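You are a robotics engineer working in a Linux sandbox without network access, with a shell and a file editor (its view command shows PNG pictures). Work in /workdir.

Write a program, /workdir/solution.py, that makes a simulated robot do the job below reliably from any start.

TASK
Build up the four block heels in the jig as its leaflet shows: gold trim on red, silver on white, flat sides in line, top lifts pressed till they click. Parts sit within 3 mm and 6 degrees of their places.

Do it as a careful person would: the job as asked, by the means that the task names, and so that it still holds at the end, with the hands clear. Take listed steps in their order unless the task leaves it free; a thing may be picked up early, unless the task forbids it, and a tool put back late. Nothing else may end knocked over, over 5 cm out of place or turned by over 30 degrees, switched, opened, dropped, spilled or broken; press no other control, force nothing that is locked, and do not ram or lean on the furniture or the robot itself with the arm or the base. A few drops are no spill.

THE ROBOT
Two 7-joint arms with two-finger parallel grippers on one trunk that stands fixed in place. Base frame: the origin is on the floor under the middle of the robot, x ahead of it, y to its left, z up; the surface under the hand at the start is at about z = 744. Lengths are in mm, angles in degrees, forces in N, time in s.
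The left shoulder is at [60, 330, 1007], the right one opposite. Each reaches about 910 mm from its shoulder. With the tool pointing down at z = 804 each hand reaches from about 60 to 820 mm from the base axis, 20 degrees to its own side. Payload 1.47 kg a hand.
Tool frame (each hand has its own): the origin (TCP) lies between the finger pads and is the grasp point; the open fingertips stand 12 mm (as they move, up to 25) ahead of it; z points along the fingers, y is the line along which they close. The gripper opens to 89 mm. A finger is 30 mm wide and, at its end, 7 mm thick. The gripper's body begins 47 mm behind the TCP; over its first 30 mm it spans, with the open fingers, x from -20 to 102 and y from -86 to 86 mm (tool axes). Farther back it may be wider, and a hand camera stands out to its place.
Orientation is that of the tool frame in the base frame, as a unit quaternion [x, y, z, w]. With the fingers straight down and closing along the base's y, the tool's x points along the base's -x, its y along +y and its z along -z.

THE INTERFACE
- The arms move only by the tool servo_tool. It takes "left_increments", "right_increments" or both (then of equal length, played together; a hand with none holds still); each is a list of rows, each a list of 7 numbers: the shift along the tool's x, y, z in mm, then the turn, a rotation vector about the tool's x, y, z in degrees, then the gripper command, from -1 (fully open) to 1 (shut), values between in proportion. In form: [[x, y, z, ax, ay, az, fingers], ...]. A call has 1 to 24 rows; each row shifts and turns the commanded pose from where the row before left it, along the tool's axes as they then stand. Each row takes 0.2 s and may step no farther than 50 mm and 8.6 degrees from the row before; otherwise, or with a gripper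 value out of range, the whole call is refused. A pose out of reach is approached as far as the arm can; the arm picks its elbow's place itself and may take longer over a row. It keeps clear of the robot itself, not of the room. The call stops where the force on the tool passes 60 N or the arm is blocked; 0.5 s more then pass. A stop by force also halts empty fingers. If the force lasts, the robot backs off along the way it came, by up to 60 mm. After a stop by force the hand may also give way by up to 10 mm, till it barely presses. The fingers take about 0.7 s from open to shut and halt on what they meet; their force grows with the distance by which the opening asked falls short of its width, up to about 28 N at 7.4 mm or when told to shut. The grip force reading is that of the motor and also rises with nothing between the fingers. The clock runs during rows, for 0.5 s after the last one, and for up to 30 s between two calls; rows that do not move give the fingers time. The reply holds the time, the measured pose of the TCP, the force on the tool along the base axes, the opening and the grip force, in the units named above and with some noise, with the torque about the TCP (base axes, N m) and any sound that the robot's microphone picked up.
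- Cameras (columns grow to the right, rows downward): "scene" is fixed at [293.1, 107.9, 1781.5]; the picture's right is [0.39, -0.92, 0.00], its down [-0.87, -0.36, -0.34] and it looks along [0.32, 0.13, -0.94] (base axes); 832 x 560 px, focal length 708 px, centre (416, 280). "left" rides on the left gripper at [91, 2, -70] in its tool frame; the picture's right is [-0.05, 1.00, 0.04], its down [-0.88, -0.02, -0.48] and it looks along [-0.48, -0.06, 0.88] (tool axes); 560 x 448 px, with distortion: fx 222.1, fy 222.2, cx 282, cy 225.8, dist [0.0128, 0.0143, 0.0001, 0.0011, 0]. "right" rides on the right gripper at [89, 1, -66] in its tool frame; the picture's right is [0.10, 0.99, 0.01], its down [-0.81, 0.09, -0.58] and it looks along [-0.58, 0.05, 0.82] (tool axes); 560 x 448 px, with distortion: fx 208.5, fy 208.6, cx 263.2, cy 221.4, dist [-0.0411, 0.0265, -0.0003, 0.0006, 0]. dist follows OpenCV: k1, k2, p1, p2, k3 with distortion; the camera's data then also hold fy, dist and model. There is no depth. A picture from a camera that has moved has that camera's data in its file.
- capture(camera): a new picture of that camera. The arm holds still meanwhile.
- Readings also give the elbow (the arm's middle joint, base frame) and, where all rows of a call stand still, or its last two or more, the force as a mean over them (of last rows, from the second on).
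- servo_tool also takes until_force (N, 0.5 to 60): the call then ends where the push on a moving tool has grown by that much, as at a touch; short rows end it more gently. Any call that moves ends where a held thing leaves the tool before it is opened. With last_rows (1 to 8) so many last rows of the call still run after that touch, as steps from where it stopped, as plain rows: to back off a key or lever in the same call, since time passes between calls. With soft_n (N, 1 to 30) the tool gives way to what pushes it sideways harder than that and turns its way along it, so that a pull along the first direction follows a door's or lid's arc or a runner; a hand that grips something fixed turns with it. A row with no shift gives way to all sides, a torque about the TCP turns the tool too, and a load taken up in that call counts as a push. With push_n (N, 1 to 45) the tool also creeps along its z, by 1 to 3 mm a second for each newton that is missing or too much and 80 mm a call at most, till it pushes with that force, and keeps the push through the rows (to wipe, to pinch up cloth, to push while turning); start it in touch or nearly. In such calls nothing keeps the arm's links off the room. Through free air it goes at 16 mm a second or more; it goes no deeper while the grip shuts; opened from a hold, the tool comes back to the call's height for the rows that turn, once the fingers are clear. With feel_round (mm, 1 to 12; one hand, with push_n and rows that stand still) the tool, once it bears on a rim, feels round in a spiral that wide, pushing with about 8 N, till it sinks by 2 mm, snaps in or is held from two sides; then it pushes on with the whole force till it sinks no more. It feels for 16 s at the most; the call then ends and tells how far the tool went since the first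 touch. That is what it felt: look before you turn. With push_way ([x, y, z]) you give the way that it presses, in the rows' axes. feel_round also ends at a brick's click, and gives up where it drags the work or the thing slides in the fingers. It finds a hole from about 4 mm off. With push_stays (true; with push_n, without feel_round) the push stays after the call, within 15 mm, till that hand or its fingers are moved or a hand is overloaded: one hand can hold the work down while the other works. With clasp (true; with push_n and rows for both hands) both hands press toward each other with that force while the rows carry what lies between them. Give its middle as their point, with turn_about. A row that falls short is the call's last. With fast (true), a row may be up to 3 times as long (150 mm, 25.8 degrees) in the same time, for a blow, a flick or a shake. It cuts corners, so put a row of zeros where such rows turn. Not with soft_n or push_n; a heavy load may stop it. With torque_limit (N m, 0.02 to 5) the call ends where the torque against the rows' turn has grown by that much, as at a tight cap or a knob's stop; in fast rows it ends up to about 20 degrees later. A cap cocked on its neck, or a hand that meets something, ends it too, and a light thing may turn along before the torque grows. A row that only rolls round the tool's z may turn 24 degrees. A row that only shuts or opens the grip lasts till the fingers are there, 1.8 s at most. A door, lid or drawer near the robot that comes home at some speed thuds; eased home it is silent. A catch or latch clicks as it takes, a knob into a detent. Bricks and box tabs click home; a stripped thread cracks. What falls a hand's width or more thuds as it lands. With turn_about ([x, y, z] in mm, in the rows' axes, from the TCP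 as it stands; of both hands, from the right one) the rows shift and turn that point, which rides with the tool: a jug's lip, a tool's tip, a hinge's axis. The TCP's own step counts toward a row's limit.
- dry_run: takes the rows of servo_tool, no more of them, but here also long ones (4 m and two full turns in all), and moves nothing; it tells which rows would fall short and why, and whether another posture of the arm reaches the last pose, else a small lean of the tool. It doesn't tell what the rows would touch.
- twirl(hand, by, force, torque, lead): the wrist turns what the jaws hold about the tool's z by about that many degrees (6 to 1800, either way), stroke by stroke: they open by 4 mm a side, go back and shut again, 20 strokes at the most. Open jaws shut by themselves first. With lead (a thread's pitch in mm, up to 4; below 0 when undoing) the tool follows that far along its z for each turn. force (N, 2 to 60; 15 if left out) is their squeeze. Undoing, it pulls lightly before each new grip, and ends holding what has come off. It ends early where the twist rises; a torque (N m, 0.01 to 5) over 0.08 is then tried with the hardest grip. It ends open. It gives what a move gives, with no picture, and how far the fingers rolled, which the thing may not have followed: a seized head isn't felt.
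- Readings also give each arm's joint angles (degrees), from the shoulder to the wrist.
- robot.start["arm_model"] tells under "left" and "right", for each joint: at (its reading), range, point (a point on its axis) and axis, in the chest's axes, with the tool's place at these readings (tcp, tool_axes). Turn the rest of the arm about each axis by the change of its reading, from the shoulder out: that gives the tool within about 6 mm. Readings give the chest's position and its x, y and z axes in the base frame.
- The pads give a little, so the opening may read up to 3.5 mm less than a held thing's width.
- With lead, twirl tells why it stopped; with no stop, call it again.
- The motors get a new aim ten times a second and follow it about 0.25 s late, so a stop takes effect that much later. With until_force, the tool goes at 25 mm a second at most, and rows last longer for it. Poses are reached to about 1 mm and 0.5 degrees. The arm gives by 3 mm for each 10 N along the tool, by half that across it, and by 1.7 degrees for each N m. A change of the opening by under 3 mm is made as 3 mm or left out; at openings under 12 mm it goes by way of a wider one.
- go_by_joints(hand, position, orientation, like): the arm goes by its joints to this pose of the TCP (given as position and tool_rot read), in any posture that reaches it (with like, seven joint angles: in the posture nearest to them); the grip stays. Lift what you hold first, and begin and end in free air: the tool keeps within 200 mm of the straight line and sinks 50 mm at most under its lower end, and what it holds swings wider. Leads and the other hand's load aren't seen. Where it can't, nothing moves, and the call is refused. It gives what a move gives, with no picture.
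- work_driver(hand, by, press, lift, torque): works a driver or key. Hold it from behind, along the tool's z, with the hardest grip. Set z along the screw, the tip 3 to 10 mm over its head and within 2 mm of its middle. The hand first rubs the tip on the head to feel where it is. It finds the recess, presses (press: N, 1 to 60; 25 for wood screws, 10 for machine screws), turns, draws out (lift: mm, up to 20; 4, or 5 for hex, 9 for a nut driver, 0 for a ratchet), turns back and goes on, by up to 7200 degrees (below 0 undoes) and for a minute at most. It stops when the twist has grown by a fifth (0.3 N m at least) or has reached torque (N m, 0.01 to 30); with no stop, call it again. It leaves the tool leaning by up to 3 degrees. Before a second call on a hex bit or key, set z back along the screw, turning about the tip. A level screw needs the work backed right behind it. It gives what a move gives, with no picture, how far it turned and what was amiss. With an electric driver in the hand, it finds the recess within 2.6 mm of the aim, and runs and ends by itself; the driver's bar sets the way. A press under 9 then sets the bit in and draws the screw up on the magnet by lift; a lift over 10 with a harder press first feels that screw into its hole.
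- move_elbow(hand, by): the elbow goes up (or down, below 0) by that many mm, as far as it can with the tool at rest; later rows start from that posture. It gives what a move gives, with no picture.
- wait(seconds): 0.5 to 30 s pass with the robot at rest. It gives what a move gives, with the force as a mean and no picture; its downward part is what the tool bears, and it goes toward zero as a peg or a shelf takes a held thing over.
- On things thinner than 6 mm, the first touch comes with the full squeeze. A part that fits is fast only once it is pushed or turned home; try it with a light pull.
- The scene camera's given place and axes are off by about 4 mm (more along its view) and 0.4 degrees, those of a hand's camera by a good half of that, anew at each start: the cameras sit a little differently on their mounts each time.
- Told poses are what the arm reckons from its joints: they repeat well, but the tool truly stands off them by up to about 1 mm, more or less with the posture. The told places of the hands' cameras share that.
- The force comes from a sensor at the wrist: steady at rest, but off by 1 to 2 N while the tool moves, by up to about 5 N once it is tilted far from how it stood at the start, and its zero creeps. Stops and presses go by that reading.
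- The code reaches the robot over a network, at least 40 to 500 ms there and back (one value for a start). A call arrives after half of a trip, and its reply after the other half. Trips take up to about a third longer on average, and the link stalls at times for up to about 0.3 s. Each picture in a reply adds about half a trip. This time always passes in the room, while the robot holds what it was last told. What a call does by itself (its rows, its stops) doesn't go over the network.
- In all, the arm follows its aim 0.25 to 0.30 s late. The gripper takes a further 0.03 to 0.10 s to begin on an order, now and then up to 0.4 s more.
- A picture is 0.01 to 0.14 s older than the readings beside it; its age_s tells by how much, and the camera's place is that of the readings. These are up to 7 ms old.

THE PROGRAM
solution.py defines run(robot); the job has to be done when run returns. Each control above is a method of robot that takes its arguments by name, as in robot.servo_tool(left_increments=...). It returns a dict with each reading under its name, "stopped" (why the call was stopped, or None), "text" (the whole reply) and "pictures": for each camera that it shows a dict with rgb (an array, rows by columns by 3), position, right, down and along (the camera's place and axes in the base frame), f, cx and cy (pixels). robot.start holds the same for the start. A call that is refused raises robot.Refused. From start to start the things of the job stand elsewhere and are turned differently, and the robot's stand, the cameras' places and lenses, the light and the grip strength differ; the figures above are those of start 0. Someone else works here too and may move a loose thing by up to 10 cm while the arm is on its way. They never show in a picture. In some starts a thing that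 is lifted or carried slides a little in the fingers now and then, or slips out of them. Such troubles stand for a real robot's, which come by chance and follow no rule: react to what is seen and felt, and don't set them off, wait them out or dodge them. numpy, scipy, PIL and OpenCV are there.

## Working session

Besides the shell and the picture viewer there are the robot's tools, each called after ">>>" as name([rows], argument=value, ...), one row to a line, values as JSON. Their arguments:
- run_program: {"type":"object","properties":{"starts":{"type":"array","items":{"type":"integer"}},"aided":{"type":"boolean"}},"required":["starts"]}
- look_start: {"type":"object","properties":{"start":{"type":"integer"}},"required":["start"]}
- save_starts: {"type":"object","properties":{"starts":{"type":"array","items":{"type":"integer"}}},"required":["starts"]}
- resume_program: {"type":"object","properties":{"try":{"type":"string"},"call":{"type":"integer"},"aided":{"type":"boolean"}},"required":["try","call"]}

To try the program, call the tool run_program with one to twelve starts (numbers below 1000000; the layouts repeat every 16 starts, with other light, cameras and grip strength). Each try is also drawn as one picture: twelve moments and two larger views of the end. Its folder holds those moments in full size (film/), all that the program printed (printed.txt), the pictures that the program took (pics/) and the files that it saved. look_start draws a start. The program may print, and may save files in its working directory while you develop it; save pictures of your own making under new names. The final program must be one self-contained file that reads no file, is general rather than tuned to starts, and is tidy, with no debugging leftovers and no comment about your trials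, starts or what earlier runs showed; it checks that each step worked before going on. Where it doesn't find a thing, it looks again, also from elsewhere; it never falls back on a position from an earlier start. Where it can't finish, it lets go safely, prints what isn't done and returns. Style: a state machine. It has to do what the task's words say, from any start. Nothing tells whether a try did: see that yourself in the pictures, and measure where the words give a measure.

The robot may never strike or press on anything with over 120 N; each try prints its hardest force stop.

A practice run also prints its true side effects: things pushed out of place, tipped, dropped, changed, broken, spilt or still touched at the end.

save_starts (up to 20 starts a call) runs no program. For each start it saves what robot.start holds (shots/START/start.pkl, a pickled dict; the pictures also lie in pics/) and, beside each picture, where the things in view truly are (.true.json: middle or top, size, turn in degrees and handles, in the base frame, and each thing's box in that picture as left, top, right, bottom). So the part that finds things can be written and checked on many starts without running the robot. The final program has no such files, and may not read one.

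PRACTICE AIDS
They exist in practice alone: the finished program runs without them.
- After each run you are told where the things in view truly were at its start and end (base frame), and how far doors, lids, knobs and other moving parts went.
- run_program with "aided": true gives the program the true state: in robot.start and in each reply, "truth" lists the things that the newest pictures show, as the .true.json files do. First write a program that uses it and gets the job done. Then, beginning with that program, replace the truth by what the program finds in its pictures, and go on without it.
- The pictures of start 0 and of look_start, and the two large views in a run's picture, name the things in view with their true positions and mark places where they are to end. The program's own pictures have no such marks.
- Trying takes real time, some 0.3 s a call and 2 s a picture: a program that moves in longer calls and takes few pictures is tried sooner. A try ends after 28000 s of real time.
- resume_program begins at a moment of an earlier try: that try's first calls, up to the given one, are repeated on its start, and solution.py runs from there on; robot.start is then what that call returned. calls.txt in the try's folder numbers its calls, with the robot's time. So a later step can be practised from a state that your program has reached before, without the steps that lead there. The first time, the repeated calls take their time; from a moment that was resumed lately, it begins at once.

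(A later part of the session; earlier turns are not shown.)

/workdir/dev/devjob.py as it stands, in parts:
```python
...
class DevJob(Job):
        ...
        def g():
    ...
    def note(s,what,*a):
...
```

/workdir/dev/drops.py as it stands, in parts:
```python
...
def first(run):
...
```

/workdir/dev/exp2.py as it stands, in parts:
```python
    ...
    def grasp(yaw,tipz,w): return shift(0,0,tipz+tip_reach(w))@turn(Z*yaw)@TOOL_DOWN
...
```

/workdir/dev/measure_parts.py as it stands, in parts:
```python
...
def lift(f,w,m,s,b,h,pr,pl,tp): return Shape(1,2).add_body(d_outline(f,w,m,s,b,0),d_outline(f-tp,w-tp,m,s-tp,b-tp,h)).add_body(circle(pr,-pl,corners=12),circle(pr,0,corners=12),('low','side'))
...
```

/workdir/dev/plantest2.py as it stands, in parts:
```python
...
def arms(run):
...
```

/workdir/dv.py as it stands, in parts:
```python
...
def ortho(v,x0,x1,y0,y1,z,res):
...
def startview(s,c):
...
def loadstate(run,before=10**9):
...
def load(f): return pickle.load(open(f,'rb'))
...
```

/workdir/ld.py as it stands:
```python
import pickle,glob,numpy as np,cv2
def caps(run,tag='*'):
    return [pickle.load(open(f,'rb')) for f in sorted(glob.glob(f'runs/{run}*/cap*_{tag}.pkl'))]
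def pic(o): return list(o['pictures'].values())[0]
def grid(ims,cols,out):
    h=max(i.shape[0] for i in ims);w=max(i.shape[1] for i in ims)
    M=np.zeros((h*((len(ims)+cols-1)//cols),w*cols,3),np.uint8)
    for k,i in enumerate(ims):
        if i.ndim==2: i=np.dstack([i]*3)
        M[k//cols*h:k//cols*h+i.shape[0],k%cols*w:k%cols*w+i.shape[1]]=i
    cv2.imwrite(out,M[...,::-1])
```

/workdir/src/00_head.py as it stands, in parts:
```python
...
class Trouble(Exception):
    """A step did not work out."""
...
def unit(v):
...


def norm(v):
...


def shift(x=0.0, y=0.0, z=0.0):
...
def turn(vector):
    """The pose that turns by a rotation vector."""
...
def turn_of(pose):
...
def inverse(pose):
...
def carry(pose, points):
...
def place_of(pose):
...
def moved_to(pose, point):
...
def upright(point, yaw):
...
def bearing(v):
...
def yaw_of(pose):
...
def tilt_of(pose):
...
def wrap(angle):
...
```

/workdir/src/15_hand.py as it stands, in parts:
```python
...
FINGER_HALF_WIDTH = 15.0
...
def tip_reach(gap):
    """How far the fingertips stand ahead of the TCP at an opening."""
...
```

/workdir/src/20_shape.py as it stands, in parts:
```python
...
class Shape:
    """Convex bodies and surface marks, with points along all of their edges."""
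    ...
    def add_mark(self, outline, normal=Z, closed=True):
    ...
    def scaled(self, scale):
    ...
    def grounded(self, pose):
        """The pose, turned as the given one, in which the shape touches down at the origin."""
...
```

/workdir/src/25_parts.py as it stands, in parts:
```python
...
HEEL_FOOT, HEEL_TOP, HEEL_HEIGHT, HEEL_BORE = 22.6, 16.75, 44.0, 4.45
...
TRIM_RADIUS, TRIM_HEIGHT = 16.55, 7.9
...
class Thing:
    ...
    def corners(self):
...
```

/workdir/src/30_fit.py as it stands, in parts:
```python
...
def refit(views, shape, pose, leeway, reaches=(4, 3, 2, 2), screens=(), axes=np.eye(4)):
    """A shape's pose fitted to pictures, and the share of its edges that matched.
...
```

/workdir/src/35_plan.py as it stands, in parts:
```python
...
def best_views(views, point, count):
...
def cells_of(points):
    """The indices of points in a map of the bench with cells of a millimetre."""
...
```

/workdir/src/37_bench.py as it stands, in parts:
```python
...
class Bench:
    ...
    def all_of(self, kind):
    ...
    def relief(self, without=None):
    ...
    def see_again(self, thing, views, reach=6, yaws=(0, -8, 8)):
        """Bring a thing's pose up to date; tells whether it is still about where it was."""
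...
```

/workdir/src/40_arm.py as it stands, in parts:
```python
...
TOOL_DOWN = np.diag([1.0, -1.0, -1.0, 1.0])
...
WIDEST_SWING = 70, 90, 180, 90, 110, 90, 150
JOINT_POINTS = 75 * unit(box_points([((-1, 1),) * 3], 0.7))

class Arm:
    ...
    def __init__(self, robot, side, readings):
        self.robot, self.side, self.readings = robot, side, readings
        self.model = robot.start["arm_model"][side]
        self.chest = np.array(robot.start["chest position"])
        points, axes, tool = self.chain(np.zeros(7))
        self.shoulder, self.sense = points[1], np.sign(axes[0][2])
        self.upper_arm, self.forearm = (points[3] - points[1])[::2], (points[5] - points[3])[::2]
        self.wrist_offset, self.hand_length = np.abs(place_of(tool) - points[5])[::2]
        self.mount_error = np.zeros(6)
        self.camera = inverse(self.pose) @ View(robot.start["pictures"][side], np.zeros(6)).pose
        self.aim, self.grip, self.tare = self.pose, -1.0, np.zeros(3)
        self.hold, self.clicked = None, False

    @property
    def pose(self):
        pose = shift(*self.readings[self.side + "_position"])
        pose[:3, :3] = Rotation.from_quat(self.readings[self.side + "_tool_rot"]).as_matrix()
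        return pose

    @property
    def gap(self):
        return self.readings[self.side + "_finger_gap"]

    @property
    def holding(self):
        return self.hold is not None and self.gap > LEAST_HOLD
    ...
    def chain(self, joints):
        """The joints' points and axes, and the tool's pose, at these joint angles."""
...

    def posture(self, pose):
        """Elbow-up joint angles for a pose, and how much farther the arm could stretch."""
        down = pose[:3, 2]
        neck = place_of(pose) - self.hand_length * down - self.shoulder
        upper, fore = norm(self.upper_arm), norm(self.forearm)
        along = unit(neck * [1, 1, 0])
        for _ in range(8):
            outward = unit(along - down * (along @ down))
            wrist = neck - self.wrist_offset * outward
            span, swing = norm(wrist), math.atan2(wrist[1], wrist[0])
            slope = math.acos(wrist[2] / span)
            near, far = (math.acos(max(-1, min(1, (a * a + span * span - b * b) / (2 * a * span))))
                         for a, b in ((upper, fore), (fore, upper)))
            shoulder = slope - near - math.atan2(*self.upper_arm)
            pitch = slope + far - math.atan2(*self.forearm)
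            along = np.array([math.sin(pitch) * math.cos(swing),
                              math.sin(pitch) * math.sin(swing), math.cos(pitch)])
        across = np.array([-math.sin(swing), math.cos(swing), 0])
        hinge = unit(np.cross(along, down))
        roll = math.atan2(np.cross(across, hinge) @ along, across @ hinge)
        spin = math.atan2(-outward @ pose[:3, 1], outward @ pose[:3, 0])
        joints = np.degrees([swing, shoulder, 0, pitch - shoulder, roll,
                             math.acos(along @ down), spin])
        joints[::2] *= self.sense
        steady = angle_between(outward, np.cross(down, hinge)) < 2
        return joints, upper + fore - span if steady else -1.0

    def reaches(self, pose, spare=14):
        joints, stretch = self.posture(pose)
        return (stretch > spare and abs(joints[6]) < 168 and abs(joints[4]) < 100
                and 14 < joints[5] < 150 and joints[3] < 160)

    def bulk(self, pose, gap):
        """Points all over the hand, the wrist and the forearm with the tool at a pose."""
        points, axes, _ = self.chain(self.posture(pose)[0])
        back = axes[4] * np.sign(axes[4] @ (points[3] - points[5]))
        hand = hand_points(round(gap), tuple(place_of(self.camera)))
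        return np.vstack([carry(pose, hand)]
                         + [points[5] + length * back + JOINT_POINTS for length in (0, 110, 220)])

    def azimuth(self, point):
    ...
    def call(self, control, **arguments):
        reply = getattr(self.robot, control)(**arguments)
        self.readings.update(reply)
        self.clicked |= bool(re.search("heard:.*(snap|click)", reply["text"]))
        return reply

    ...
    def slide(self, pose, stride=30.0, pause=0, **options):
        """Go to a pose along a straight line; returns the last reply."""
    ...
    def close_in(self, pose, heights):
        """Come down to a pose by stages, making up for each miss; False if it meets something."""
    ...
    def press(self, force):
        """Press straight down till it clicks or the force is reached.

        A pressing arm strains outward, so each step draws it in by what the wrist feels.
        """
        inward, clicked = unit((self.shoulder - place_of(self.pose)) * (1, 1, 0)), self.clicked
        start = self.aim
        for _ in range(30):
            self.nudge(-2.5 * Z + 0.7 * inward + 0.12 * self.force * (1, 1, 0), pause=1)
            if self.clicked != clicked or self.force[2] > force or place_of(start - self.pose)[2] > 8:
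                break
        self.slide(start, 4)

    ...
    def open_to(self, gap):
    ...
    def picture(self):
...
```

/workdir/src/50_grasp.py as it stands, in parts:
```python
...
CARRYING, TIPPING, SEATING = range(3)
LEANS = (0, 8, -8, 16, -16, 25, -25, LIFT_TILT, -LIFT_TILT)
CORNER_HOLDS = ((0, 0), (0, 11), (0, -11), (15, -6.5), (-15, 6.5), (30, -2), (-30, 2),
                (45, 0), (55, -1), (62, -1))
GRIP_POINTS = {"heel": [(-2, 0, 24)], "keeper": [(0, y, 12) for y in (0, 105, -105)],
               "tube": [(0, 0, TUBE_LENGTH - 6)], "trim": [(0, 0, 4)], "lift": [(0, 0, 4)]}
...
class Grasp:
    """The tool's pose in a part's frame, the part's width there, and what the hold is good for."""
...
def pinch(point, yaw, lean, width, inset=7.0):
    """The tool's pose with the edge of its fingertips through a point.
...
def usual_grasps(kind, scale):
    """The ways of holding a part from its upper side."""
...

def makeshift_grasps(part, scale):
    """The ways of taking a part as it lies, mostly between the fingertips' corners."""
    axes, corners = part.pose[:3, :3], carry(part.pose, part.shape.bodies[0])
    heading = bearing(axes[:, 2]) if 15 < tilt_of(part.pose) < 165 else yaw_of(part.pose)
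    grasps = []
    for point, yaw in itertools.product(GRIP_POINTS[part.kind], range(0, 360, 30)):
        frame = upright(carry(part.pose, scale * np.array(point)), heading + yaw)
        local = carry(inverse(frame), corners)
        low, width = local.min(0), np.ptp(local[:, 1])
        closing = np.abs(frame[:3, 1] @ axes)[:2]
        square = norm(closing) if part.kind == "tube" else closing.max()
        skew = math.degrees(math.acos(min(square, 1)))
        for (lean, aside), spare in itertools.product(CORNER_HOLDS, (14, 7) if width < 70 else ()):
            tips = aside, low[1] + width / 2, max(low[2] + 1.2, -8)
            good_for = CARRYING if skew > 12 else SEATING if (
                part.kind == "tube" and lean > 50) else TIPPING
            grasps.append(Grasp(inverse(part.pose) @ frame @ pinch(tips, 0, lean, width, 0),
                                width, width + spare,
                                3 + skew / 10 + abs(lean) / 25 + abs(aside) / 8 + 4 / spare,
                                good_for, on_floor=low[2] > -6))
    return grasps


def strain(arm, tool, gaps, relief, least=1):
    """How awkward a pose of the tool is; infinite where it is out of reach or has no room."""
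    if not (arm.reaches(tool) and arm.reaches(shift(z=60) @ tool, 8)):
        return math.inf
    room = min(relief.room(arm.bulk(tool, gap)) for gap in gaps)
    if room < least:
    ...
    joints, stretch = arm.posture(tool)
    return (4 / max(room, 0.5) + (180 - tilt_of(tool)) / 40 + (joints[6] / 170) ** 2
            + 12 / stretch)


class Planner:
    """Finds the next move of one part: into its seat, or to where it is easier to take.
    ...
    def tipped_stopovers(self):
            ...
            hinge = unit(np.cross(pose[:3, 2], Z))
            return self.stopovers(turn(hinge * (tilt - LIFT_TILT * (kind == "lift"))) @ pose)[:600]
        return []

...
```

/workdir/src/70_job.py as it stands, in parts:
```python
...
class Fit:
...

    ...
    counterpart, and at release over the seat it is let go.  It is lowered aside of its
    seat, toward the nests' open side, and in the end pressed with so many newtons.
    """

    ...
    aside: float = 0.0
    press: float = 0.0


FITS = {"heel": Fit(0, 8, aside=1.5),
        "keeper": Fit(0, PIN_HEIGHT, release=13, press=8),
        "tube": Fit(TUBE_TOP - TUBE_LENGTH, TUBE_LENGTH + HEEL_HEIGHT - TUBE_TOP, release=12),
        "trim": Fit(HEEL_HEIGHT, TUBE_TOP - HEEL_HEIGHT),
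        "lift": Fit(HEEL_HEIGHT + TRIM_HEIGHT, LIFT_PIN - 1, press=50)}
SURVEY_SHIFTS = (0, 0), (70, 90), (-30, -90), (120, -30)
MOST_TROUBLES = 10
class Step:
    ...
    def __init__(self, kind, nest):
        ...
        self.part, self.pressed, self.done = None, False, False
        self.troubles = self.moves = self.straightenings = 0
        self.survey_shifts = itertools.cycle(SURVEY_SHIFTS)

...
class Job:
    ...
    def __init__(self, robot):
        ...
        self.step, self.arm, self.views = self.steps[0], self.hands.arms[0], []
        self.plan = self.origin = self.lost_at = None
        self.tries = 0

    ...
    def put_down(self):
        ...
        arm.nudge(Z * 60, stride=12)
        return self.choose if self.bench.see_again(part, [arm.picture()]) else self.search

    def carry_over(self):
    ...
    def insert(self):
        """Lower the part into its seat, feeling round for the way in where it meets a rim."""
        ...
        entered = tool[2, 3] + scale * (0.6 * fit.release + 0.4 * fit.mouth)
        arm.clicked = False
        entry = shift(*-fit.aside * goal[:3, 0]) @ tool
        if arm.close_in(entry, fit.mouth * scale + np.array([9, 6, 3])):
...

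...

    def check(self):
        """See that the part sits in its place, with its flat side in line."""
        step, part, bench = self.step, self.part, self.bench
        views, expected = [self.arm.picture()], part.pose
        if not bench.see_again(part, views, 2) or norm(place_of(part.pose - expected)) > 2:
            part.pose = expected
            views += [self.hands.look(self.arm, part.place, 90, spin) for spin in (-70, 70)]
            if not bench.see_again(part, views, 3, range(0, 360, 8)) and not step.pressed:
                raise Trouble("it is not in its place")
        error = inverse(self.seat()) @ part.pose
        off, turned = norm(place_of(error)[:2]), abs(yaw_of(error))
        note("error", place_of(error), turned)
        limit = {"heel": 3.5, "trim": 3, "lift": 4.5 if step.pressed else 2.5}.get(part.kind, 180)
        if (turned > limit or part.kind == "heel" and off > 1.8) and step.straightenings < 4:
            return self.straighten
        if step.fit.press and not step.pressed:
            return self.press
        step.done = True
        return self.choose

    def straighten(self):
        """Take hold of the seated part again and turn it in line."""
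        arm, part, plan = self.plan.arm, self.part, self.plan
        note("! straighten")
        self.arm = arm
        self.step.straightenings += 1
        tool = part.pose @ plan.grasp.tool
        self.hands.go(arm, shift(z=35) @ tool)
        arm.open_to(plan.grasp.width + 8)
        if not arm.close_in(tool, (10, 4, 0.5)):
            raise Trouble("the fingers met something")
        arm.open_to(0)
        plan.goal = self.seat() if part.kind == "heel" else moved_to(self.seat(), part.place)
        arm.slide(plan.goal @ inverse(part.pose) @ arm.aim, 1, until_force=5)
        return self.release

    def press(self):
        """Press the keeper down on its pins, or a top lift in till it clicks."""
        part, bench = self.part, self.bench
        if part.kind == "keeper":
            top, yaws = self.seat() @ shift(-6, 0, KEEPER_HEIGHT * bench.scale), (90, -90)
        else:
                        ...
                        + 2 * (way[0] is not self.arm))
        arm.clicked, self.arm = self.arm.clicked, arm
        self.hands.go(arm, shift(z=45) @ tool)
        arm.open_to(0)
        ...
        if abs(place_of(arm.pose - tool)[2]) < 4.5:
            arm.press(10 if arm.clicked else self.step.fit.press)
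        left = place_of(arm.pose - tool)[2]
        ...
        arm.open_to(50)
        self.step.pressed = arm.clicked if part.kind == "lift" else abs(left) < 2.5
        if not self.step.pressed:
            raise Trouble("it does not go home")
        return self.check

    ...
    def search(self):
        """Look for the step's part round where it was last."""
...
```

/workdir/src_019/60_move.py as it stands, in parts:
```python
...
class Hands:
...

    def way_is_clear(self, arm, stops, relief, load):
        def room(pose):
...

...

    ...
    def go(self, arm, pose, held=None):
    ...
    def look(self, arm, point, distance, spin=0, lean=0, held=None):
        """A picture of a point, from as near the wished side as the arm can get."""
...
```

```bash
cd /workdir && python3 - <<'E'
def sub(p,a,b):
    s=open(p).read(); assert s.count(a)==1,(p,a,s.count(a)); open(p,'w').write(s.replace(a,b))
open('src/37_bench.py','a').write('''
    def see_flat_sides(self, lift, trim, view):
        """Bring up to date how a lift and the plate under it are turned, from their flat side."""
        place = lift.place
        if not self.see_again(lift, [view], 5):
            return False
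        edge = Shape(1.5).add_mark(np.array([(-TRIM_RADIUS, y, 0) for y in (-14, 14)]),
                                   closed=False).scaled(self.scale)
        under = -Z * TRIM_HEIGHT * self.scale
        _, pose = search([view], edge, [lift.pose @ upright(under, yaw) for yaw in range(-20, 21)],
                         np.outer(np.arange(-2, 2.1, 0.2), lift.pose[:3, 0]))[0]
        pose, share = refit([view], edge, pose, (1, 1, 0.01, 0.01, 0.01, 5), (2, 2))
        note("seen", trim, pose, share, view)
        trim.pose = moved_to(pose if share > 0.8 else trim.pose, place + under)
        lift.pose = moved_to(lift.pose, place)
        return True
''')
p='src/40_arm.py'
sub(p,'self.hold, self.clicked = None, False','self.hold, self.clicks = None, 0')
sub(p,'self.clicked |= bool(','self.clicks += bool(')
sub(p,'''        inward, clicked = unit((self.shoulder - place_of(self.pose)) * (1, 1, 0)), self.clicked
        start = self.aim
''','''        inward = unit((self.shoulder - place_of(self.pose)) * (1, 1, 0))
        start, clicks = self.aim, self.clicks
''')
sub(p,'0.7 * inward','0.6 * inward')
sub(p,'self.clicked != clicked or','self.clicks > clicks or')
p='src/70_job.py'
sub(p,'(120, -30)','(45, -40)')
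sub(p,'''        self.troubles = self.moves = self.straightenings = 0
''','''        self.troubles = self.moves = self.straightenings = self.clicks_before = 0
''')
sub(p,'self.plan = self.origin = self.lost_at = None','self.plan = self.origin = self.lost_at = self.crooked = None')
sub(p,'        arm.clicked = False\n','        self.step.clicks_before = self.hands.clicks\n')
sub(p,'''        arm.clicked, self.arm = self.arm.clicked, arm
''','''        self.arm = arm
''')
sub(p,'arm.press(10 if arm.clicked else self.step.fit.press)','arm.press(step.fit.press)')
sub(p,'''        self.step.pressed = arm.clicked if part.kind == "lift" else abs(left) < 2.5
        if not self.step.pressed:
''','''        clicked = self.hands.clicks > step.clicks_before
        step.pressed = clicked and left > -4.5 if part.kind == "lift" else abs(left) < 2.5
        if not step.pressed:
''')
sub(p,'''        part, bench = self.part, self.bench
        if part.kind == "keeper":
            top''','''        step, part, bench = self.step, self.part, self.bench
        if part.kind == "keeper":
            top''')
s=open(p).read()
a=s.index('    def check(self)'); b=s.index('    def press(self)')
s=s[:a]+'''    def check(self):
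        """See that the part sits in its place; after a trouble, from three sides."""
        step, part, bench = self.step, self.part, self.bench
        views, expected = [self.arm.picture()], part.pose
        if (step.troubles and part.kind == "trim" or not bench.see_again(part, views, 2)
                or norm(place_of(part.pose - expected)) > 2):
            part.pose = expected
            views += [self.hands.look(self.arm, part.place, 90, spin) for spin in (-70, 70)]
            if not bench.see_again(part, views, 3, range(0, 360, 8)) and not step.pressed:
                raise Trouble("it is not in its place")
        return self.check_line

    def check_line(self):
        """See that the flat sides are in line; a lift may have turned the plate under it."""
        step, part, seat = self.step, self.part, self.seat()
        limits = {part: step.fit.twist + 1.5 * step.pressed}
        if part.kind == "lift" and not step.pressed:
            trim = next(other.part for other in self.steps
                        if (other.kind, other.nest) == ("trim", step.nest))
            spin = np.clip(wrap(yaw_of(seat) + 180 - self.arm.azimuth(part.place)), -165, 165)
            if self.bench.see_flat_sides(part, trim, self.hands.look(self.arm, part.place, 75, spin)):
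                limits = {trim: FITS["trim"].twist + 0.5, **limits}
        for thing, limit in limits.items():
            error = inverse(seat) @ thing.pose
            note("error", thing.kind, place_of(error), yaw_of(error))
            if step.straightenings < 6 and (abs(yaw_of(error)) > limit or thing.kind == "heel"
                                            and norm(place_of(error)[:2]) > 1.8):
                self.crooked = thing
                return self.straighten
        if step.fit.press and not step.pressed:
            return self.press
        step.done = True
        return self.choose

    def straighten(self):
        """Take hold of a seated part again and turn it in line; a lift is then pressed anew."""
        step, part, plan = self.step, self.crooked, self.plan
        note("! straighten", part.kind, round(yaw_of(inverse(self.seat()) @ part.pose), 1))
        self.arm = arm = plan.arm
        step.straightenings, step.pressed = step.straightenings + 1, False
        tool = part.pose @ plan.grasp.tool
        self.hands.go(arm, shift(z=40) @ tool)
        arm.open_to(plan.grasp.width + 10)
        if not arm.close_in(tool, (18, 6, 0.5)):
            raise Trouble("the fingers met something")
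        arm.open_to(0)
        goal = self.seat() if part.kind == "heel" else moved_to(self.seat(), part.place)
        arm.slide(goal @ inverse(part.pose) @ arm.aim, 1, until_force=5)
        plan.goal, part.pose = goal @ inverse(part.pose) @ self.part.pose, goal
        return self.release

'''+s[b:]
open(p,'w').write(s)
sub(p,'''    seat, toward the nests' open side, and in the end pressed with so many newtons.
''','''    seat, toward the nests' open side, and in the end pressed with so many newtons.  It is
    straightened if it is out of line by more than twist.
''')
sub(p,'''    press: float = 0.0
''','''    press: float = 0.0
    twist: float = 180.0
''')
sub(p,'aside=1.5)','aside=1.5, twist=3)')
sub(p,'TUBE_TOP - HEEL_HEIGHT),','TUBE_TOP - HEEL_HEIGHT, twist=2.5),')
sub(p,'press=50)','press=50, twist=2.5)')
sub('src/60_move.py','''    def way_is_clear''','''    @property
    def clicks(self):
        return sum(arm.clicks for arm in self.arms)

    def way_is_clear''')
E
cat > ed.py <<'E'
def sub(p,a,b):
    p='/workdir/'+p; s=open(p).read(); assert s.count(a)==1,(p,a,s.count(a)); open(p,'w').write(s.replace(a,b))
def between(p,a,b,new):
    p='/workdir/'+p; s=open(p).read(); i=s.index(a); j=s.index(b,i) if b else len(s); open(p,'w').write(s[:i]+new+s[j:])
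E
./build.sh
cat > /tmp/t.py <<'E'
import sys; sys.path.insert(0,'/workdir')
from dev.plantest2 import *
def why(b,A,part,n):
    P=Planner(b,A,part,seat(b,part.kind,n)); G=usual_grasps(part.kind,b.scale)+makeshift_grasps(part,b.scale)
    print(part.kind,part.place,round(tilt_of(part.pose)),part.pose[:3,2],'dist',[round(norm((part.place-a.shoulder)[:2])) for a in A],'clutter',b.clutter[cells_of(part.place+np.outer(np.arange(-60,61,15),X))])
    for a in A:
        R=[(P.relief.room(a.bulk(part.pose@g.tool,g.opening)),round(180-tilt_of(part.pose@g.tool))) for g in G if a.reaches(part.pose@g.tool) and a.reaches(shift(z=60)@part.pose@g.tool,8)]
        print('  ',a.side,len(R),sorted(R)[::-1][:6],'best stretch',round(max(a.posture(part.pose@g.tool)[1] for g in G)))
b,E,d=loadstate('019_start15'); A=arms('019_start15'); why(b,A,min(b.all_of('lift'),key=lambda t:norm(t.place[:2]-(893,-186))),2)
print([(t.kind,t.place.round()) for t in b.things if 'lift' in t.kind])
rng=np.random.default_rng(0); run='018_start11'; A=arms(run)
for k,(kind,call,tilt,spin) in enumerate((('lift',400,180,0),('lift',400,180,0),('tube',170,90,0),('tube',170,90,0))):
    b,E,d=loadstate(run,call); part=b.all_of(kind)[-1]
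    part.pose=upright((*rng.uniform((400,260),(450,330)),b.level),rng.uniform(90,270))@part.shape.grounded(turn(Y*tilt)@turn(Z*spin))
why(b,A,part,3); print([(t.kind,t.place.round()) for t in b.things if norm(t.place-part.place)<120])
E
python3 /tmp/t.py; grep -o '"name": "\(top lift\|heel leaflet\)[^}]*' shots/15/pics/*scene*.true.json | cut -c1-150
```

```text
lift [ 893.65 -187.47  750.8 ] 35 [-0.18 -0.55  0.82] dist [981, 846] clutter [0 0 0 0 0 0 0 0 0]
   left 0 [] best stretch -92
   right 2 [(np.int64(-1), 62), (np.int64(-1), 62)] best stretch 17
[('lift rack', array([852., -90., 742.])), ('lift', array([670., 105., 805.])), ('lift', array([675.,  35., 805.])), ('lift', array([ 894., -187.,  751.]))]
tube [446.91 299.48 749.12] 90 [-0.01  1.    0.  ] dist [388, 739] clutter [0 0 0 0 0 0 0 0 0]
   left 318 [(np.int64(-1), 126), (np.int64(-1), 124), (np.int64(-1), 117), (np.int64(-1), 117), (np.int64(-1), 115), (np.int64(-1), 115)] best stretch 452
   right 40 [(np.int64(-1), 62), (np.int64(-1), 62), (np.int64(-1), 62), (np.int64(-1), 62), (np.int64(-1), 55), (np.int64(-1), 55)] best stretch 90
[('tube', array([447., 299., 749.])), ('lift', array([440., 336., 755.])), ('lift', array([435., 196., 756.]))]
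"name": "top lift", "centre": [694.0, -233.0, 749.0], "size": [33.0, 33.0, 19.0], "yaw": -19.0, "tilt": 36, "foot_top_z": [731.0, 766.0], "box": [503,
"name": "top lift", "centre": [479.0, -181.0, 749.0], "size": [33.0, 33.0, 19.0], "yaw": -90.0, "tilt": 36, "foot_top_z": [731.0, 766.0], "box": [405,
"name": "top lift", "centre": [765.0, -292.0, 749.0], "size": [33.0, 33.0, 19.0], "yaw": -60.0, "tilt": 36, "foot_top_z": [731.0, 766.0], "box": [538,
```

```bash
cd /workdir && ls shots/15/pics; python3 - <<'E'
import cv2,glob
im=cv2.imread(glob.glob('/workdir/shots/15/pics/*scene.png')[0]); cv2.imwrite('/workdir/v/a.png',im[40:480,200:800])
E
```

```text
000_left.json
000_left.png
000_left.true.json
000_right.json
000_right.png
000_right.true.json
000_scene.json
000_scene.png
000_scene.true.json
```

View /workdir/v/a.png

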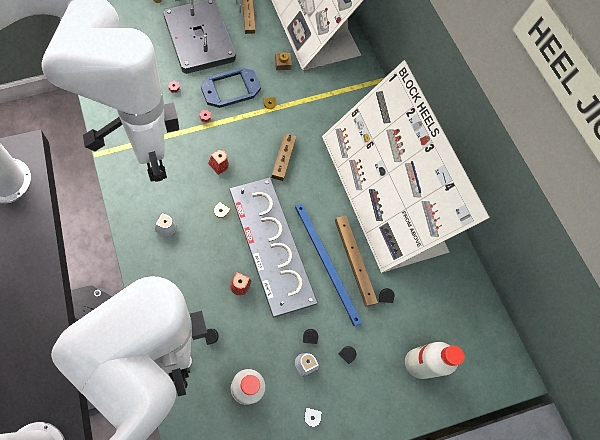

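```bash
cd /workdir && python3 - <<'E'
import cv2,glob,numpy as np
from dv import *
t=[]
for s in(15,31,47):
    v=startview(s,'scene'); t.append(ortho(v,740,960,-320,-100,752,0.8))
b,E,d=loadstate('019_start15')
from dev.drops import first
b,vs=first('019_start15')
u=[ortho(v,740,960,-320,-100,752,0.8) for v in best_views(vs,np.array([894,-187,750]),3)]
cv2.imwrite('/workdir/v/a.png',np.vstack([np.hstack(t),np.hstack(u)])[...,::-1])
print([(x.kind,x.place.round(),round(yaw_of(x.pose))) for x in b.things if 'lift' in x.kind],b.level)
print(load('runs/019_start15/start.pkl')['arm_model']['right']['range'])
E
```

```text
[('lift rack', array([852., -90., 742.]), 0), ('lift', array([ 766., -293.,  751.]), 30), ('lift', array([ 479., -182.,  750.]), -1), ('lift', array([ 694., -234.,  751.]), 71), ('lift', array([ 894., -187.,  750.]), 72)] 740.6226213864309
[[-175.0, 175.0], [-116.0, 118.0], [-175.0, 175.0], [-3.0, 181.0], [-175.0, 175.0], [-95.0, 178.0], [-175.0, 175.0]]
```

View /workdir/v/a.png

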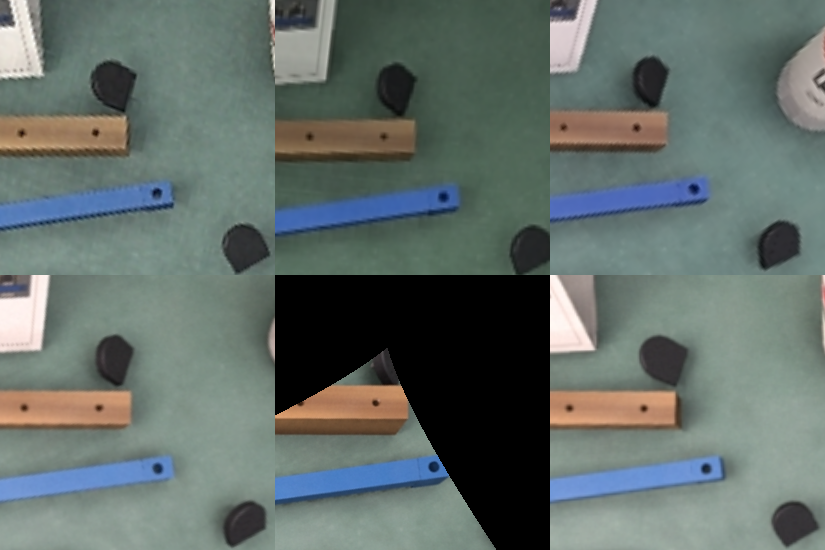

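```bash
cd /workdir; python3 - <<'E'
from ed import *
p='src/50_grasp.py'
between(p,'CORNER_HOLDS','GRIP_POINTS','''CORNER_HOLDS = ((0, 0), (0, 11), (0, -11), (15, -6.5), (-15, 6.5), (30, -2), (-30, 2),
                *itertools.product((45, 55, 62), (-1, 3, 7)))
''')
between(p,'def makeshift_grasps','def strain','''def bite(points):
    """How wide a part is between the pads, and how likely it is to slip from them.

    The points lie all over its edges, in the tool's axes and from its fingertips.
    """
    depths = np.minimum(FINGER_HALF_WIDTH - np.abs(points[:, 0]), -points[:, 2])
    held, near = points[depths > 1.5], points[depths > -4]
    if len(held) < 4 or np.ptp(near[:, 1]) > np.ptp(held[:, 1]) + 2.5:
        return 0.0, math.inf
    width = np.ptp(held[:, 1])
    one, other = (held[np.abs(held[:, 1] - end) < 0.5, ::2]
                  for end in (held[:, 1].min(), held[:, 1].max()))
    slant = np.linalg.norm(one[:, None] - other, axis=2).min() / max(width, 1)
    return width, np.ptp(near[:, 1]) - width + 8 * slant if slant < 0.55 else math.inf


def makeshift_grasps(part, scale):
    """The ways of taking a part as it lies, mostly between the fingertips' corners."""
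    axes = part.pose[:3, :3]
    outline = np.vstack([part.corners, carry(part.pose, part.shape.edges[:, 0])])
    heading = bearing(axes[:, 2]) if 15 < tilt_of(part.pose) < 165 else yaw_of(part.pose)
    grasps = []
    for point, yaw, (lean, aside) in itertools.product(GRIP_POINTS[part.kind], range(0, 360, 30),
                                                       CORNER_HOLDS):
        frame = upright(carry(part.pose, scale * np.array(point)), heading + yaw)
        local = carry(inverse(frame), outline)
        low, high = local.min(0), local.max(0)
        tips = aside, (low[1] + high[1]) / 2, max(low[2] + 1.2, -14 if part.kind == "lift" else -8)
        width, risk = bite(carry(inverse(pinch(tips, 0, lean, 0, 0)), local) - Z * tip_reach(0))
        closing = np.abs(frame[:3, 1] @ axes)[:2]
        square = (norm(closing) if part.kind == "tube" else closing.max()) > 0.98
        good_for = (SEATING if part.kind == "tube" and lean > 50 else TIPPING) if square else CARRYING
        grasps += [Grasp(inverse(part.pose) @ frame @ pinch(tips, 0, lean, width, 0), width,
                         width + spare, 3 + risk + abs(lean) / 25 + (abs(aside) > 10) + 4 / spare,
                         good_for, on_floor=tips[2] < low[2] + 2)
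                   for spare in (14, 7) if math.isfinite(risk) and high[1] - low[1] < width + 7 < 77]
    return grasps


''')
sub(p,'if not (arm.reaches(tool) and arm.reaches(shift(z=60) @ tool, 8)):','if not (arm.reaches(tool, 5) and arm.reaches(shift(z=60) @ tool, 8)):')
sub(p,'+ 12 / stretch)','+ 12 / stretch + 1.5 * max(14 - stretch, 0))')
sub(p,'LIFT_TILT * (kind == "lift")','LIFT_TILT * (kind != "heel")')
sub('src/70_job.py','''        return self.choose if self.bench.see_again(part, [arm.picture()]) else self.search
''','''        steady = plan.grasp.good_for > CARRYING and tilt_of(self.origin) < 60
        return self.choose if steady and self.bench.see_again(part, [arm.picture()]) else self.search
''')
E
python3 -m dev.plantest2
```

```text
019_start9lift [ 750. -315.  756.]
    cost 15.6 right g0 c4.3 t36>36 lean 0 0 [ 664. -238.  756.] 6.7s
    cost 2.1 right g2 c0.3 t36>0 lean 36 0 [ 572. -105.  810.] 1.5s
019_start10trim [871. 318. 742.]
    cost 20.6 left g0 c5.8 t0>0 lean 55 55 [692. 305. 741.] 15.1s
    cost 1.2 left g2 c0.3 t0>0 lean 0 0 [584. 129. 796.] 1.1s
019_start14trim [794. 516. 748.]
    cost 15.9 left g0 c4.4 t0>0 lean 15 15 [660. 378. 748.] 3.4s
    cost 1.6 left g2 c0.3 t0>0 lean 0 0 [568. 212. 804.] 1.0s
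019_start15lift [ 894. -187.  751.]
    cost inf   NONE None
018_start4keeper [653.  -1. 737.]
    cost inf   NONE ('right', [array([ 662., -190.,  766.]), array([ 662., -181.,  766.]), array([ 694., -149.,  765.])])
lift [432. 279. 753.]
    cost 13.1 left g1 c5.8 t180>87 lean 62 31 [450. 259. 762.] 1.9s
    cost 8.7 left g1 c4.3 t87>36 lean 0 50 [449. 258. 756.] 23.9s
    cost 2.8 left g2 c0.3 t36>0 lean 36 0 [575. 258. 810.] 1.6s
lift [401. 317. 753.]
    cost 21.8 left g0 c3.6 t180>180 lean 0 0 [375. 308. 753.] 11.9s
    cost 11.6 left g1 c5.8 t180>87 lean 62 31 [435. 259. 762.] 2.3s
    cost 8.8 left g1 c4.3 t87>36 lean 0 50 [449. 258. 756.] 23.4s
    cost 2.8 left g2 c0.3 t36>0 lean 36 0 [575. 258. 810.] 1.5s
tube [448. 313. 749.]
    cost 12.1 right g2 c6.1 t90>0 lean 62 28 [575. 258. 774.] 3.4s
tube [447. 299. 749.]
    cost inf   NONE None
heel [459. 277. 768.]
    cost 14.1 left g1 c7.7 t98>0 lean 62 36 [388. 266. 745.] 8.6s
    cost 1.0 left g2 c0.3 t0>0 lean 0 0 [575. 258. 757.] 1.3s
heel [430. 323. 768.]
    cost 16.9 right g1 c10.7 t98>0 lean 62 36 [389. 261. 745.] 11.5s
    cost 1.0 left g2 c0.3 t0>0 lean 0 0 [575. 258. 757.] 1.3s
heel [415. 289. 790.]
    cost 11.0 left g1 c5.5 t180>98 lean 55 27 [401. 256. 768.] 2.4s
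    cost 24.2 left g1 c4.3 t98>98 lean 0 0 [394. 259. 768.] 23.0s
    cost 12.9 right g1 c7.2 t98>0 lean 62 36 [390. 260. 745.] 11.2s
    cost 0.8 left g2 c0.3 t0>0 lean 0 0 [575. 258. 757.] 1.3s
trim [410. 309. 762.]
    cost 9.6 left g1 c4.3 t90>36 lean 0 53 [435. 266. 755.] 14.0s
    cost 2.7 left g2 c0.3 t36>0 lean 36 0 [575. 258. 802.] 1.1s
```

```bash
cd /workdir && cat > /tmp/t.py <<'E'
import sys; sys.path.insert(0,'/workdir')
from dev.plantest2 import *
b,E,d=loadstate('019_start15'); A=arms('019_start15'); part=min(b.all_of('lift'),key=lambda t:norm(t.place[:2]-(893,-186))); a=A[1]
P=Planner(b,A,part,seat(b,'lift',2)); outline=np.vstack([part.corners,carry(part.pose,part.shape.edges[:,0])])
for yaw in(-8,2,12):
  for lean in(58,62,66,70):
    o=''
    for aside in(3,7,10,13):
        frame=upright(carry(part.pose,Z*4),yaw); local=carry(inverse(frame),outline); low,high=local.min(0),local.max(0); tips=aside,(low[1]+high[1])/2,low[2]+1.2
        w,r=bite(carry(inverse(pinch(tips,0,lean,0,0)),local)-Z*25); T=frame@pinch(tips,0,lean,37,0)
        o+=f' | w{w:.1f}/{high[1]-low[1]:.1f} r{r:.1f} s{a.posture(T)[1]:.0f} m{P.relief.room(a.bulk(T,44))},{P.relief.room(a.bulk(T,37))}'
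    print(yaw,lean,o)
E
python3 /tmp/t.py
```

```text
-8 58  | w32.4/33.9 r3.9 s-1 m-1,-1 | w32.8/33.9 r4.1 s-1 m-1,-1 | w33.7/33.9 r3.6 s-1 m-1,-1 | w33.9/33.9 r3.6 s-1 m-1,-1
-8 62  | w32.4/33.9 r3.9 s-1 m-1,-1 | w32.8/33.9 r4.1 s-1 m-1,-1 | w33.2/33.9 r3.8 s-1 m-1,-1 | w33.9/33.9 r3.6 s-1 m-1,-1
-8 66  | w32.4/33.9 r3.9 s-1 m-1,-1 | w32.8/33.9 r4.1 s-1 m-1,-1 | w33.2/33.9 r3.8 s-1 m-1,-1 | w33.9/33.9 r3.6 s-1 m-1,-1
-8 70  | w32.0/33.9 r4.3 s26 m-1,-1 | w32.8/33.9 r4.1 s23 m-1,-1 | w33.2/33.9 r3.8 s21 m-1,-1 | w33.9/33.9 r3.6 s18 m-1,-1
2 58  | w33.8/36.0 r5.1 s-1 m-1,-1 | w35.6/36.0 r3.5 s-1 m-1,-1 | w36.0/36.0 r3.1 s-1 m-1,-1 | w36.0/36.0 r3.1 s-1 m-1,-1
2 62  | w33.8/36.0 r5.1 s-1 m-1,-1 | w35.6/36.0 r3.5 s-1 m-1,-1 | w36.0/36.0 r3.1 s-1 m-1,-1 | w36.0/36.0 r3.1 s-1 m-1,-1
2 66  | w33.8/36.0 r5.1 s-1 m-1,-1 | w34.7/36.0 r4.3 s-1 m-1,-1 | w36.0/36.0 r3.1 s-1 m-1,-1 | w36.0/36.0 r3.1 s-1 m-1,-1
2 70  | w33.8/36.0 r4.7 s22 m-1,-1 | w34.7/36.0 r4.3 s18 m-1,-1 | w36.0/36.0 r3.1 s16 m-1,-1 | w36.0/36.0 r3.1 s-1 m-1,-1
12 58  | w37.0/37.6 r3.3 s-1 m-1,-1 | w37.6/37.6 r2.7 s-1 m-1,-1 | w37.6/37.6 r2.7 s-1 m-1,-1 | w36.8/37.6 r3.4 s-1 m-1,-1
12 62  | w35.7/37.6 r4.5 s-1 m-1,-1 | w37.6/37.6 r2.7 s-1 m-1,-1 | w37.6/37.6 r2.7 s-1 m-1,-1 | w37.6/37.6 r2.7 s-1 m-1,-1
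12 66  | w35.7/37.6 r4.5 s-1 m-1,-1 | w37.6/37.6 r2.7 s-1 m-1,-1 | w37.6/37.6 r2.7 s-1 m-1,-1 | w37.6/37.6 r2.7 s-1 m-1,-1
12 70  | w35.7/37.6 r4.5 s19 m-1,-1 | w37.6/37.6 r2.7 s15 m-1,-1 | w37.6/37.6 r2.7 s12 m-1,-1 | w37.6/37.6 r2.7 s9 m-1,-1
```

```bash
cd /workdir && cat > /tmp/t.py <<'E'
import sys; sys.path.insert(0,'/workdir')
from dev.plantest2 import *
b,E,d=loadstate('019_start15'); A=arms('019_start15'); part=min(b.all_of('lift'),key=lambda t:norm(t.place[:2]-(893,-186))); a=A[1]
print(a.upper_arm,a.forearm,a.wrist_offset,a.hand_length,a.azimuth(part.place))
P=Planner(b,A,part,seat(b,'lift',2)); outline=np.vstack([part.corners,carry(part.pose,part.shape.edges[:,0])])
for dy in(0,-3,-8):
  for lean in(50,54,58,62,66,70):
        frame=upright(carry(part.pose,Z*4),a.azimuth(part.place)+dy); local=carry(inverse(frame),outline); low,high=local.min(0),local.max(0); tips=7,(low[1]+high[1])/2,low[2]+1.2
        T=frame@pinch(tips,0,lean,37,0); B=a.bulk(T,44); hit=P.relief.layers[cells_of(B)][:,0]>=B[:,2]-b.level
        print(dy,lean,a.posture(T)[0].round(),round(a.posture(T)[1]),hit.sum(),carry(inverse(T),B[hit])[[0,-1]].round().tolist() if hit.any() else '',(B[hit]-Z*b.level)[[0,-1]].round().tolist() if hit.any() else P.relief.room(B))
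E
python3 /tmp/t.py | sed 's/\.0//g'
```

```text
[ 52.55 292.97] [-77.5  342.42] 762672031575577 246.80050011768503 9.695303078086123
0 50 [  14.   83.    0.   23.   -7.   24. -137.] -1 2 [[-94, 19, -442], [-70, 16, -427]] [[501, -279, 240], [527, -271, 248]]
0 54 [  10.   83.    0.   23.    0.   21. -178.] -1 6 [[-48, 32, -396], [-36, 22, -415]] [[551, -283, 222], [542, -275, 243]]
0 58 [   9.   84.    0.   23.    1.   15. -179.] -1 7 [[-27, 34, -392], [-12, 23, -411]] [[551, -285, 212], [542, -276, 234]]
0 62 [   9.   85.    0.   23.    2.   10. -180.] -1 14 [[-16, -32, -13], [11, 24, -405]] [[862, -166, 18], [543, -276, 225]]
0 66 [  5.  79.   0.  38. 130.   5. 146.] -1 23 [[-16, -32, -18], [25, 10, -414]] [[856, -167, 18], [523, -265, 216]]
0 70 [   9.   74.    0.   48.  179.   12. -179.] 15 32 [[-16, -32, -18], [89, 23, -399]] [[855, -167, 15], [547, -275, 244]]
-3 50 [  4.  85.   0.  23.   6.  22. 105.] -1 13 [[-97, 105, -374], [-79, 51, -394]] [[557, -338, 195], [547, -284, 221]]
-3 54 [  8.  83.   0.  23.  -4.  20. 164.] -1 8 [[-48, 63, -393], [-36, 51, -412]] [[553, -296, 220], [543, -285, 241]]
-3 58 [  9.  84.   0.  23.  -8.  16. 173.] -1 8 [[-26, 53, -390], [-11, 43, -409]] [[552, -286, 211], [542, -277, 234]]
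-3 62 [ 10.  85.   0.  23. -15.  11. 176.] -1 13 [[-16, -32, -13], [11, 40, -403]] [[863, -164, 18], [542, -273, 225]]
-3 66 [  11.   80.    0.   34.  -93.    4. -170.] -1 17 [[-16, -32, -18], [22, 28, -420]] [[857, -165, 18], [515, -265, 216]]
-3 70 [   9.   74.    0.   48. -169.   12.  170.] 15 33 [[-16, -32, -18], [90, 44, -398]] [[856, -165, 15], [547, -277, 244]]
-8 50 [  5.  86.   0.  23.  -7.  21. 100.] -1 13 [[-94, 124, -364], [-78, 72, -387]] [[556, -325, 190], [547, -274, 217]]
-8 54 [  7.  84.   0.  23. -13.  20. 141.] -1 9 [[-51, 102, -381], [-37, 89, -402]] [[554, -304, 210], [545, -291, 234]]
-8 58 [  9.  84.   0.  23. -23.  16. 159.] -1 8 [[-26, 86, -383], [-10, 76, -403]] [[552, -288, 208], [543, -278, 231]]
-8 62 [ 10.  85.   0.  23. -36.  13. 167.] -1 10 [[-18, -44, -16], [12, 68, -399]] [[861, -149, 18], [542, -270, 224]]
-8 66 [ 11.  79.   0.  36. -97.   8. 170.] -1 18 [[-16, -32, -18], [28, 68, -417]] [[860, -161, 18], [516, -271, 220]]
-8 70 [   9.   73.    0.   50. -152.   15.  156.] 19 34 [[-16, -32, -18], [92, 74, -393]] [[859, -161, 15], [546, -276, 244]]
```

```bash
cd /workdir; cat > /tmp/t0.py <<'E'
import sys; sys.path.insert(0,'/workdir')
from dev.plantest2 import *
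A=arms('019_start15'); rng=np.random.default_rng(0); out=[]; t=time.time()
for k in range(2000):
    a=A[k%2]; T=upright(rng.uniform((200,-500,760),(850,700,1100)),rng.uniform(0,360))@turn(Y*rng.uniform(0,60))@turn(Z*rng.uniform(0,360))@TOOL_DOWN
    j,s=a.posture(T); C=a.chain(j)[2]; out.append([a.reaches(T),*j,s,norm(place_of(C-T)),norm(turn_of(inverse(C)@T))])
out=np.array(out); np.save(sys.argv[1],out); ok=out[:,0]>0; print(ok.sum(),np.percentile(out[ok,-2:],[50,95,100],axis=0).T,time.time()-t)
E
python3 /tmp/t0.py /tmp/old.npy; python3 - <<'E'
from ed import *
p='src/40_arm.py'
between(p,'    def posture','    def bulk','''    def posture(self, pose):
        """Elbow-up joint angles for a pose, and how much farther the arm could stretch.

        The wrist lies beside the tool's axis, on the side where its hinge fits the forearm.
        """
        down = pose[:3, 2]
        neck = place_of(pose) - self.hand_length * down - self.shoulder
        ahead = unit(np.cross(down, (-neck[1], neck[0], 0)))
        left = np.cross(ahead, down)
        outward, hinge = WRIST_SIDES @ (ahead, left), WRIST_SIDES @ (left, -ahead)
        x, y, z = (neck - self.wrist_offset * outward).T
        span, swing = np.sqrt(x * x + y * y + z * z), np.arctan2(y, x)
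        upper, fore = norm(self.upper_arm), norm(self.forearm)
        near, far = (np.arccos(np.clip((a * a + span * span - b * b) / (2 * a * span), -1, 1))
                     for a, b in ((upper, fore), (fore, upper)))
        shoulder = np.arccos(z / span) - near - math.atan2(*self.upper_arm)
        pitch = np.arccos(z / span) + far - math.atan2(*self.forearm)
        along = np.column_stack([np.sin(pitch) * np.cos(swing), np.sin(pitch) * np.sin(swing),
                                 np.cos(pitch)])
        misfit = np.abs((along * hinge).sum(1))
        k = np.argmin(misfit + 0.1 * np.abs(WRIST_ROLLS))
        across = np.array([-math.sin(swing[k]), math.cos(swing[k]), 0])
        joints = np.degrees([swing[k], shoulder[k], 0, pitch[k] - shoulder[k],
                             math.atan2(np.cross(across, hinge[k]) @ along[k], across @ hinge[k]),
                             math.atan2(along[k] @ outward[k], along[k] @ down),
                             math.atan2(-outward[k] @ pose[:3, 1], outward[k] @ pose[:3, 0])])
        joints[::2] *= self.sense
        return joints, upper + fore - span[k] if misfit[k] < 0.07 else -1.0

    def reaches(self, pose, spare=14):
        joints, stretch = self.posture(pose)
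        return (stretch > spare and abs(joints[6]) < 168 and abs(joints[4]) < 100
                and -30 < joints[5] < 150 and joints[3] < 160)

''')
sub(p,'JOINT_POINTS = ','''WRIST_ROLLS = np.radians(np.arange(-110, 111))
WRIST_SIDES = np.column_stack([np.cos(WRIST_ROLLS), np.sin(WRIST_ROLLS)])
JOINT_POINTS = ''')
p='src/50_grasp.py'
sub(p,'GRIP_POINTS[part.kind], range(0, 360, 30)','GRIP_POINTS[part.kind], range(0, 360, 10)')
sub(p,'(joints[6] / 170) ** 2\n','(joints[6] / 170) ** 2\n            + (joints[4] / 80) ** 2 + (joints[5] < 14)')
sub(p,'(joints[5] < 14)            + 12','(joints[5] < 14) + 12')
E
python3 /tmp/t0.py /tmp/new.npy; python3 -c "
import numpy as np
a,b=np.load('/tmp/old.npy'),np.load('/tmp/new.npy'); ok=a[:,0]>0; print((ok&(b[:,0]==0)).sum(),np.percentile(np.abs(a-b)[ok,1:9],[99,100],axis=0).round(1))"; sed -i 's/(0,-3,-8)/(0,-8,-16)/; s/(50,54,58,62,66,70)/(36,45,55)/' /tmp/t.py; python3 /tmp/t.py | sed 's/\.0//g'
```

```text
801 [[0.07 0.16 2.29]
 [0.01 0.04 1.72]] 1.2772719860076904
840 [[ 0.57  1.59 14.84]
 [ 0.21  0.54  3.9 ]] 1.1351392269134521
3 [[2.000e-01 0.000e+00 0.000e+00 2.000e-01 6.000e-01 0.000e+00 7.000e-01
  6.000e-01]
 [2.390e+01 2.870e+01 0.000e+00 1.150e+01 1.857e+02 1.085e+02 2.018e+02
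  5.240e+01]]
[ 52.55 292.97] [-77.5  342.42] 762672031575577 246.80050011768503 9.695303078086123
0 36 [ 9. 84.  0. 28.  0. 32. -0.] 1 11 [[-200, 34, -335], [-183, 24, -364]] [[551, -286, 183], [545, -276, 217]]
0 45 [ 9. 75.  0. 52.  1.  8. -1.] 21 12 [[-157, 33, -360], [-110, 23, -394]] [[538, -287, 172], [547, -275, 230]]
0 55 [  9.  75.   0.  60.  -0. -10.  -0.] 33 19 [[-122, 34, -371], [-54, 24, -395]] [[526, -290, 141], [544, -276, 210]]
-8 36 [10. 87.  0. 23. -9. 35. 15.] 0 10 [[-196, 76, -328], [-184, 68, -356]] [[549, -278, 180], [542, -270, 209]]
-8 45 [  9.  75.   0.  50. -26.  11.  31.] 18 13 [[-146, 92, -356], [-102, 79, -390]] [[542, -294, 178], [548, -281, 233]]
-8 55 [  5.  76.   0.  49. -77.   3.  79.] 16 13 [[-77, 122, -368], [-59, 64, -409]] [[547, -324, 176], [522, -267, 214]]
-16 36 [ 11.  87.   0.  23. -17.  37.  27.] -3 7 [[-175, 124, -350], [-206, 118, -355]] [[539, -277, 210], [511, -268, 196]]
-16 45 [ 10.  76.   0.  47. -39.  18.  49.] 14 10 [[-129, 131, -348], [-91, 120, -382]] [[544, -284, 184], [547, -273, 235]]
-16 55 [  8.  75.   0.  49. -80.  12.  88.] 17 12 [[-60, 146, -361], [-15, 132, -389]] [[544, -300, 185], [549, -286, 238]]
```

```bash
cd /workdir && python3 - <<'E'
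from dv import *
from dev.drops import first
b,vs=first('019_start15')
u=[ortho(v,400,660,-470,-210,741,1) for v in best_views(vs,np.array([520,-330,750]),2)]
xs=np.arange(660,400,-1);ys=np.arange(-210,-470,-1); P=np.stack(np.meshgrid(xs,ys,indexing='ij'),-1)
u+=[cv2.applyColorMap(m[cells_of(P)],cv2.COLORMAP_JET)[...,::-1] for m in(b.carved,b.clutter)]
cv2.imwrite('/workdir/v/a.png',np.hstack(u)[...,::-1])
E
grep -ho '"name": "[a-z ]*bottle[^}]*' shots/*/pics/*.true.json | cut -c1-130 | sort -u | head -8
```

```text
(no output)
```

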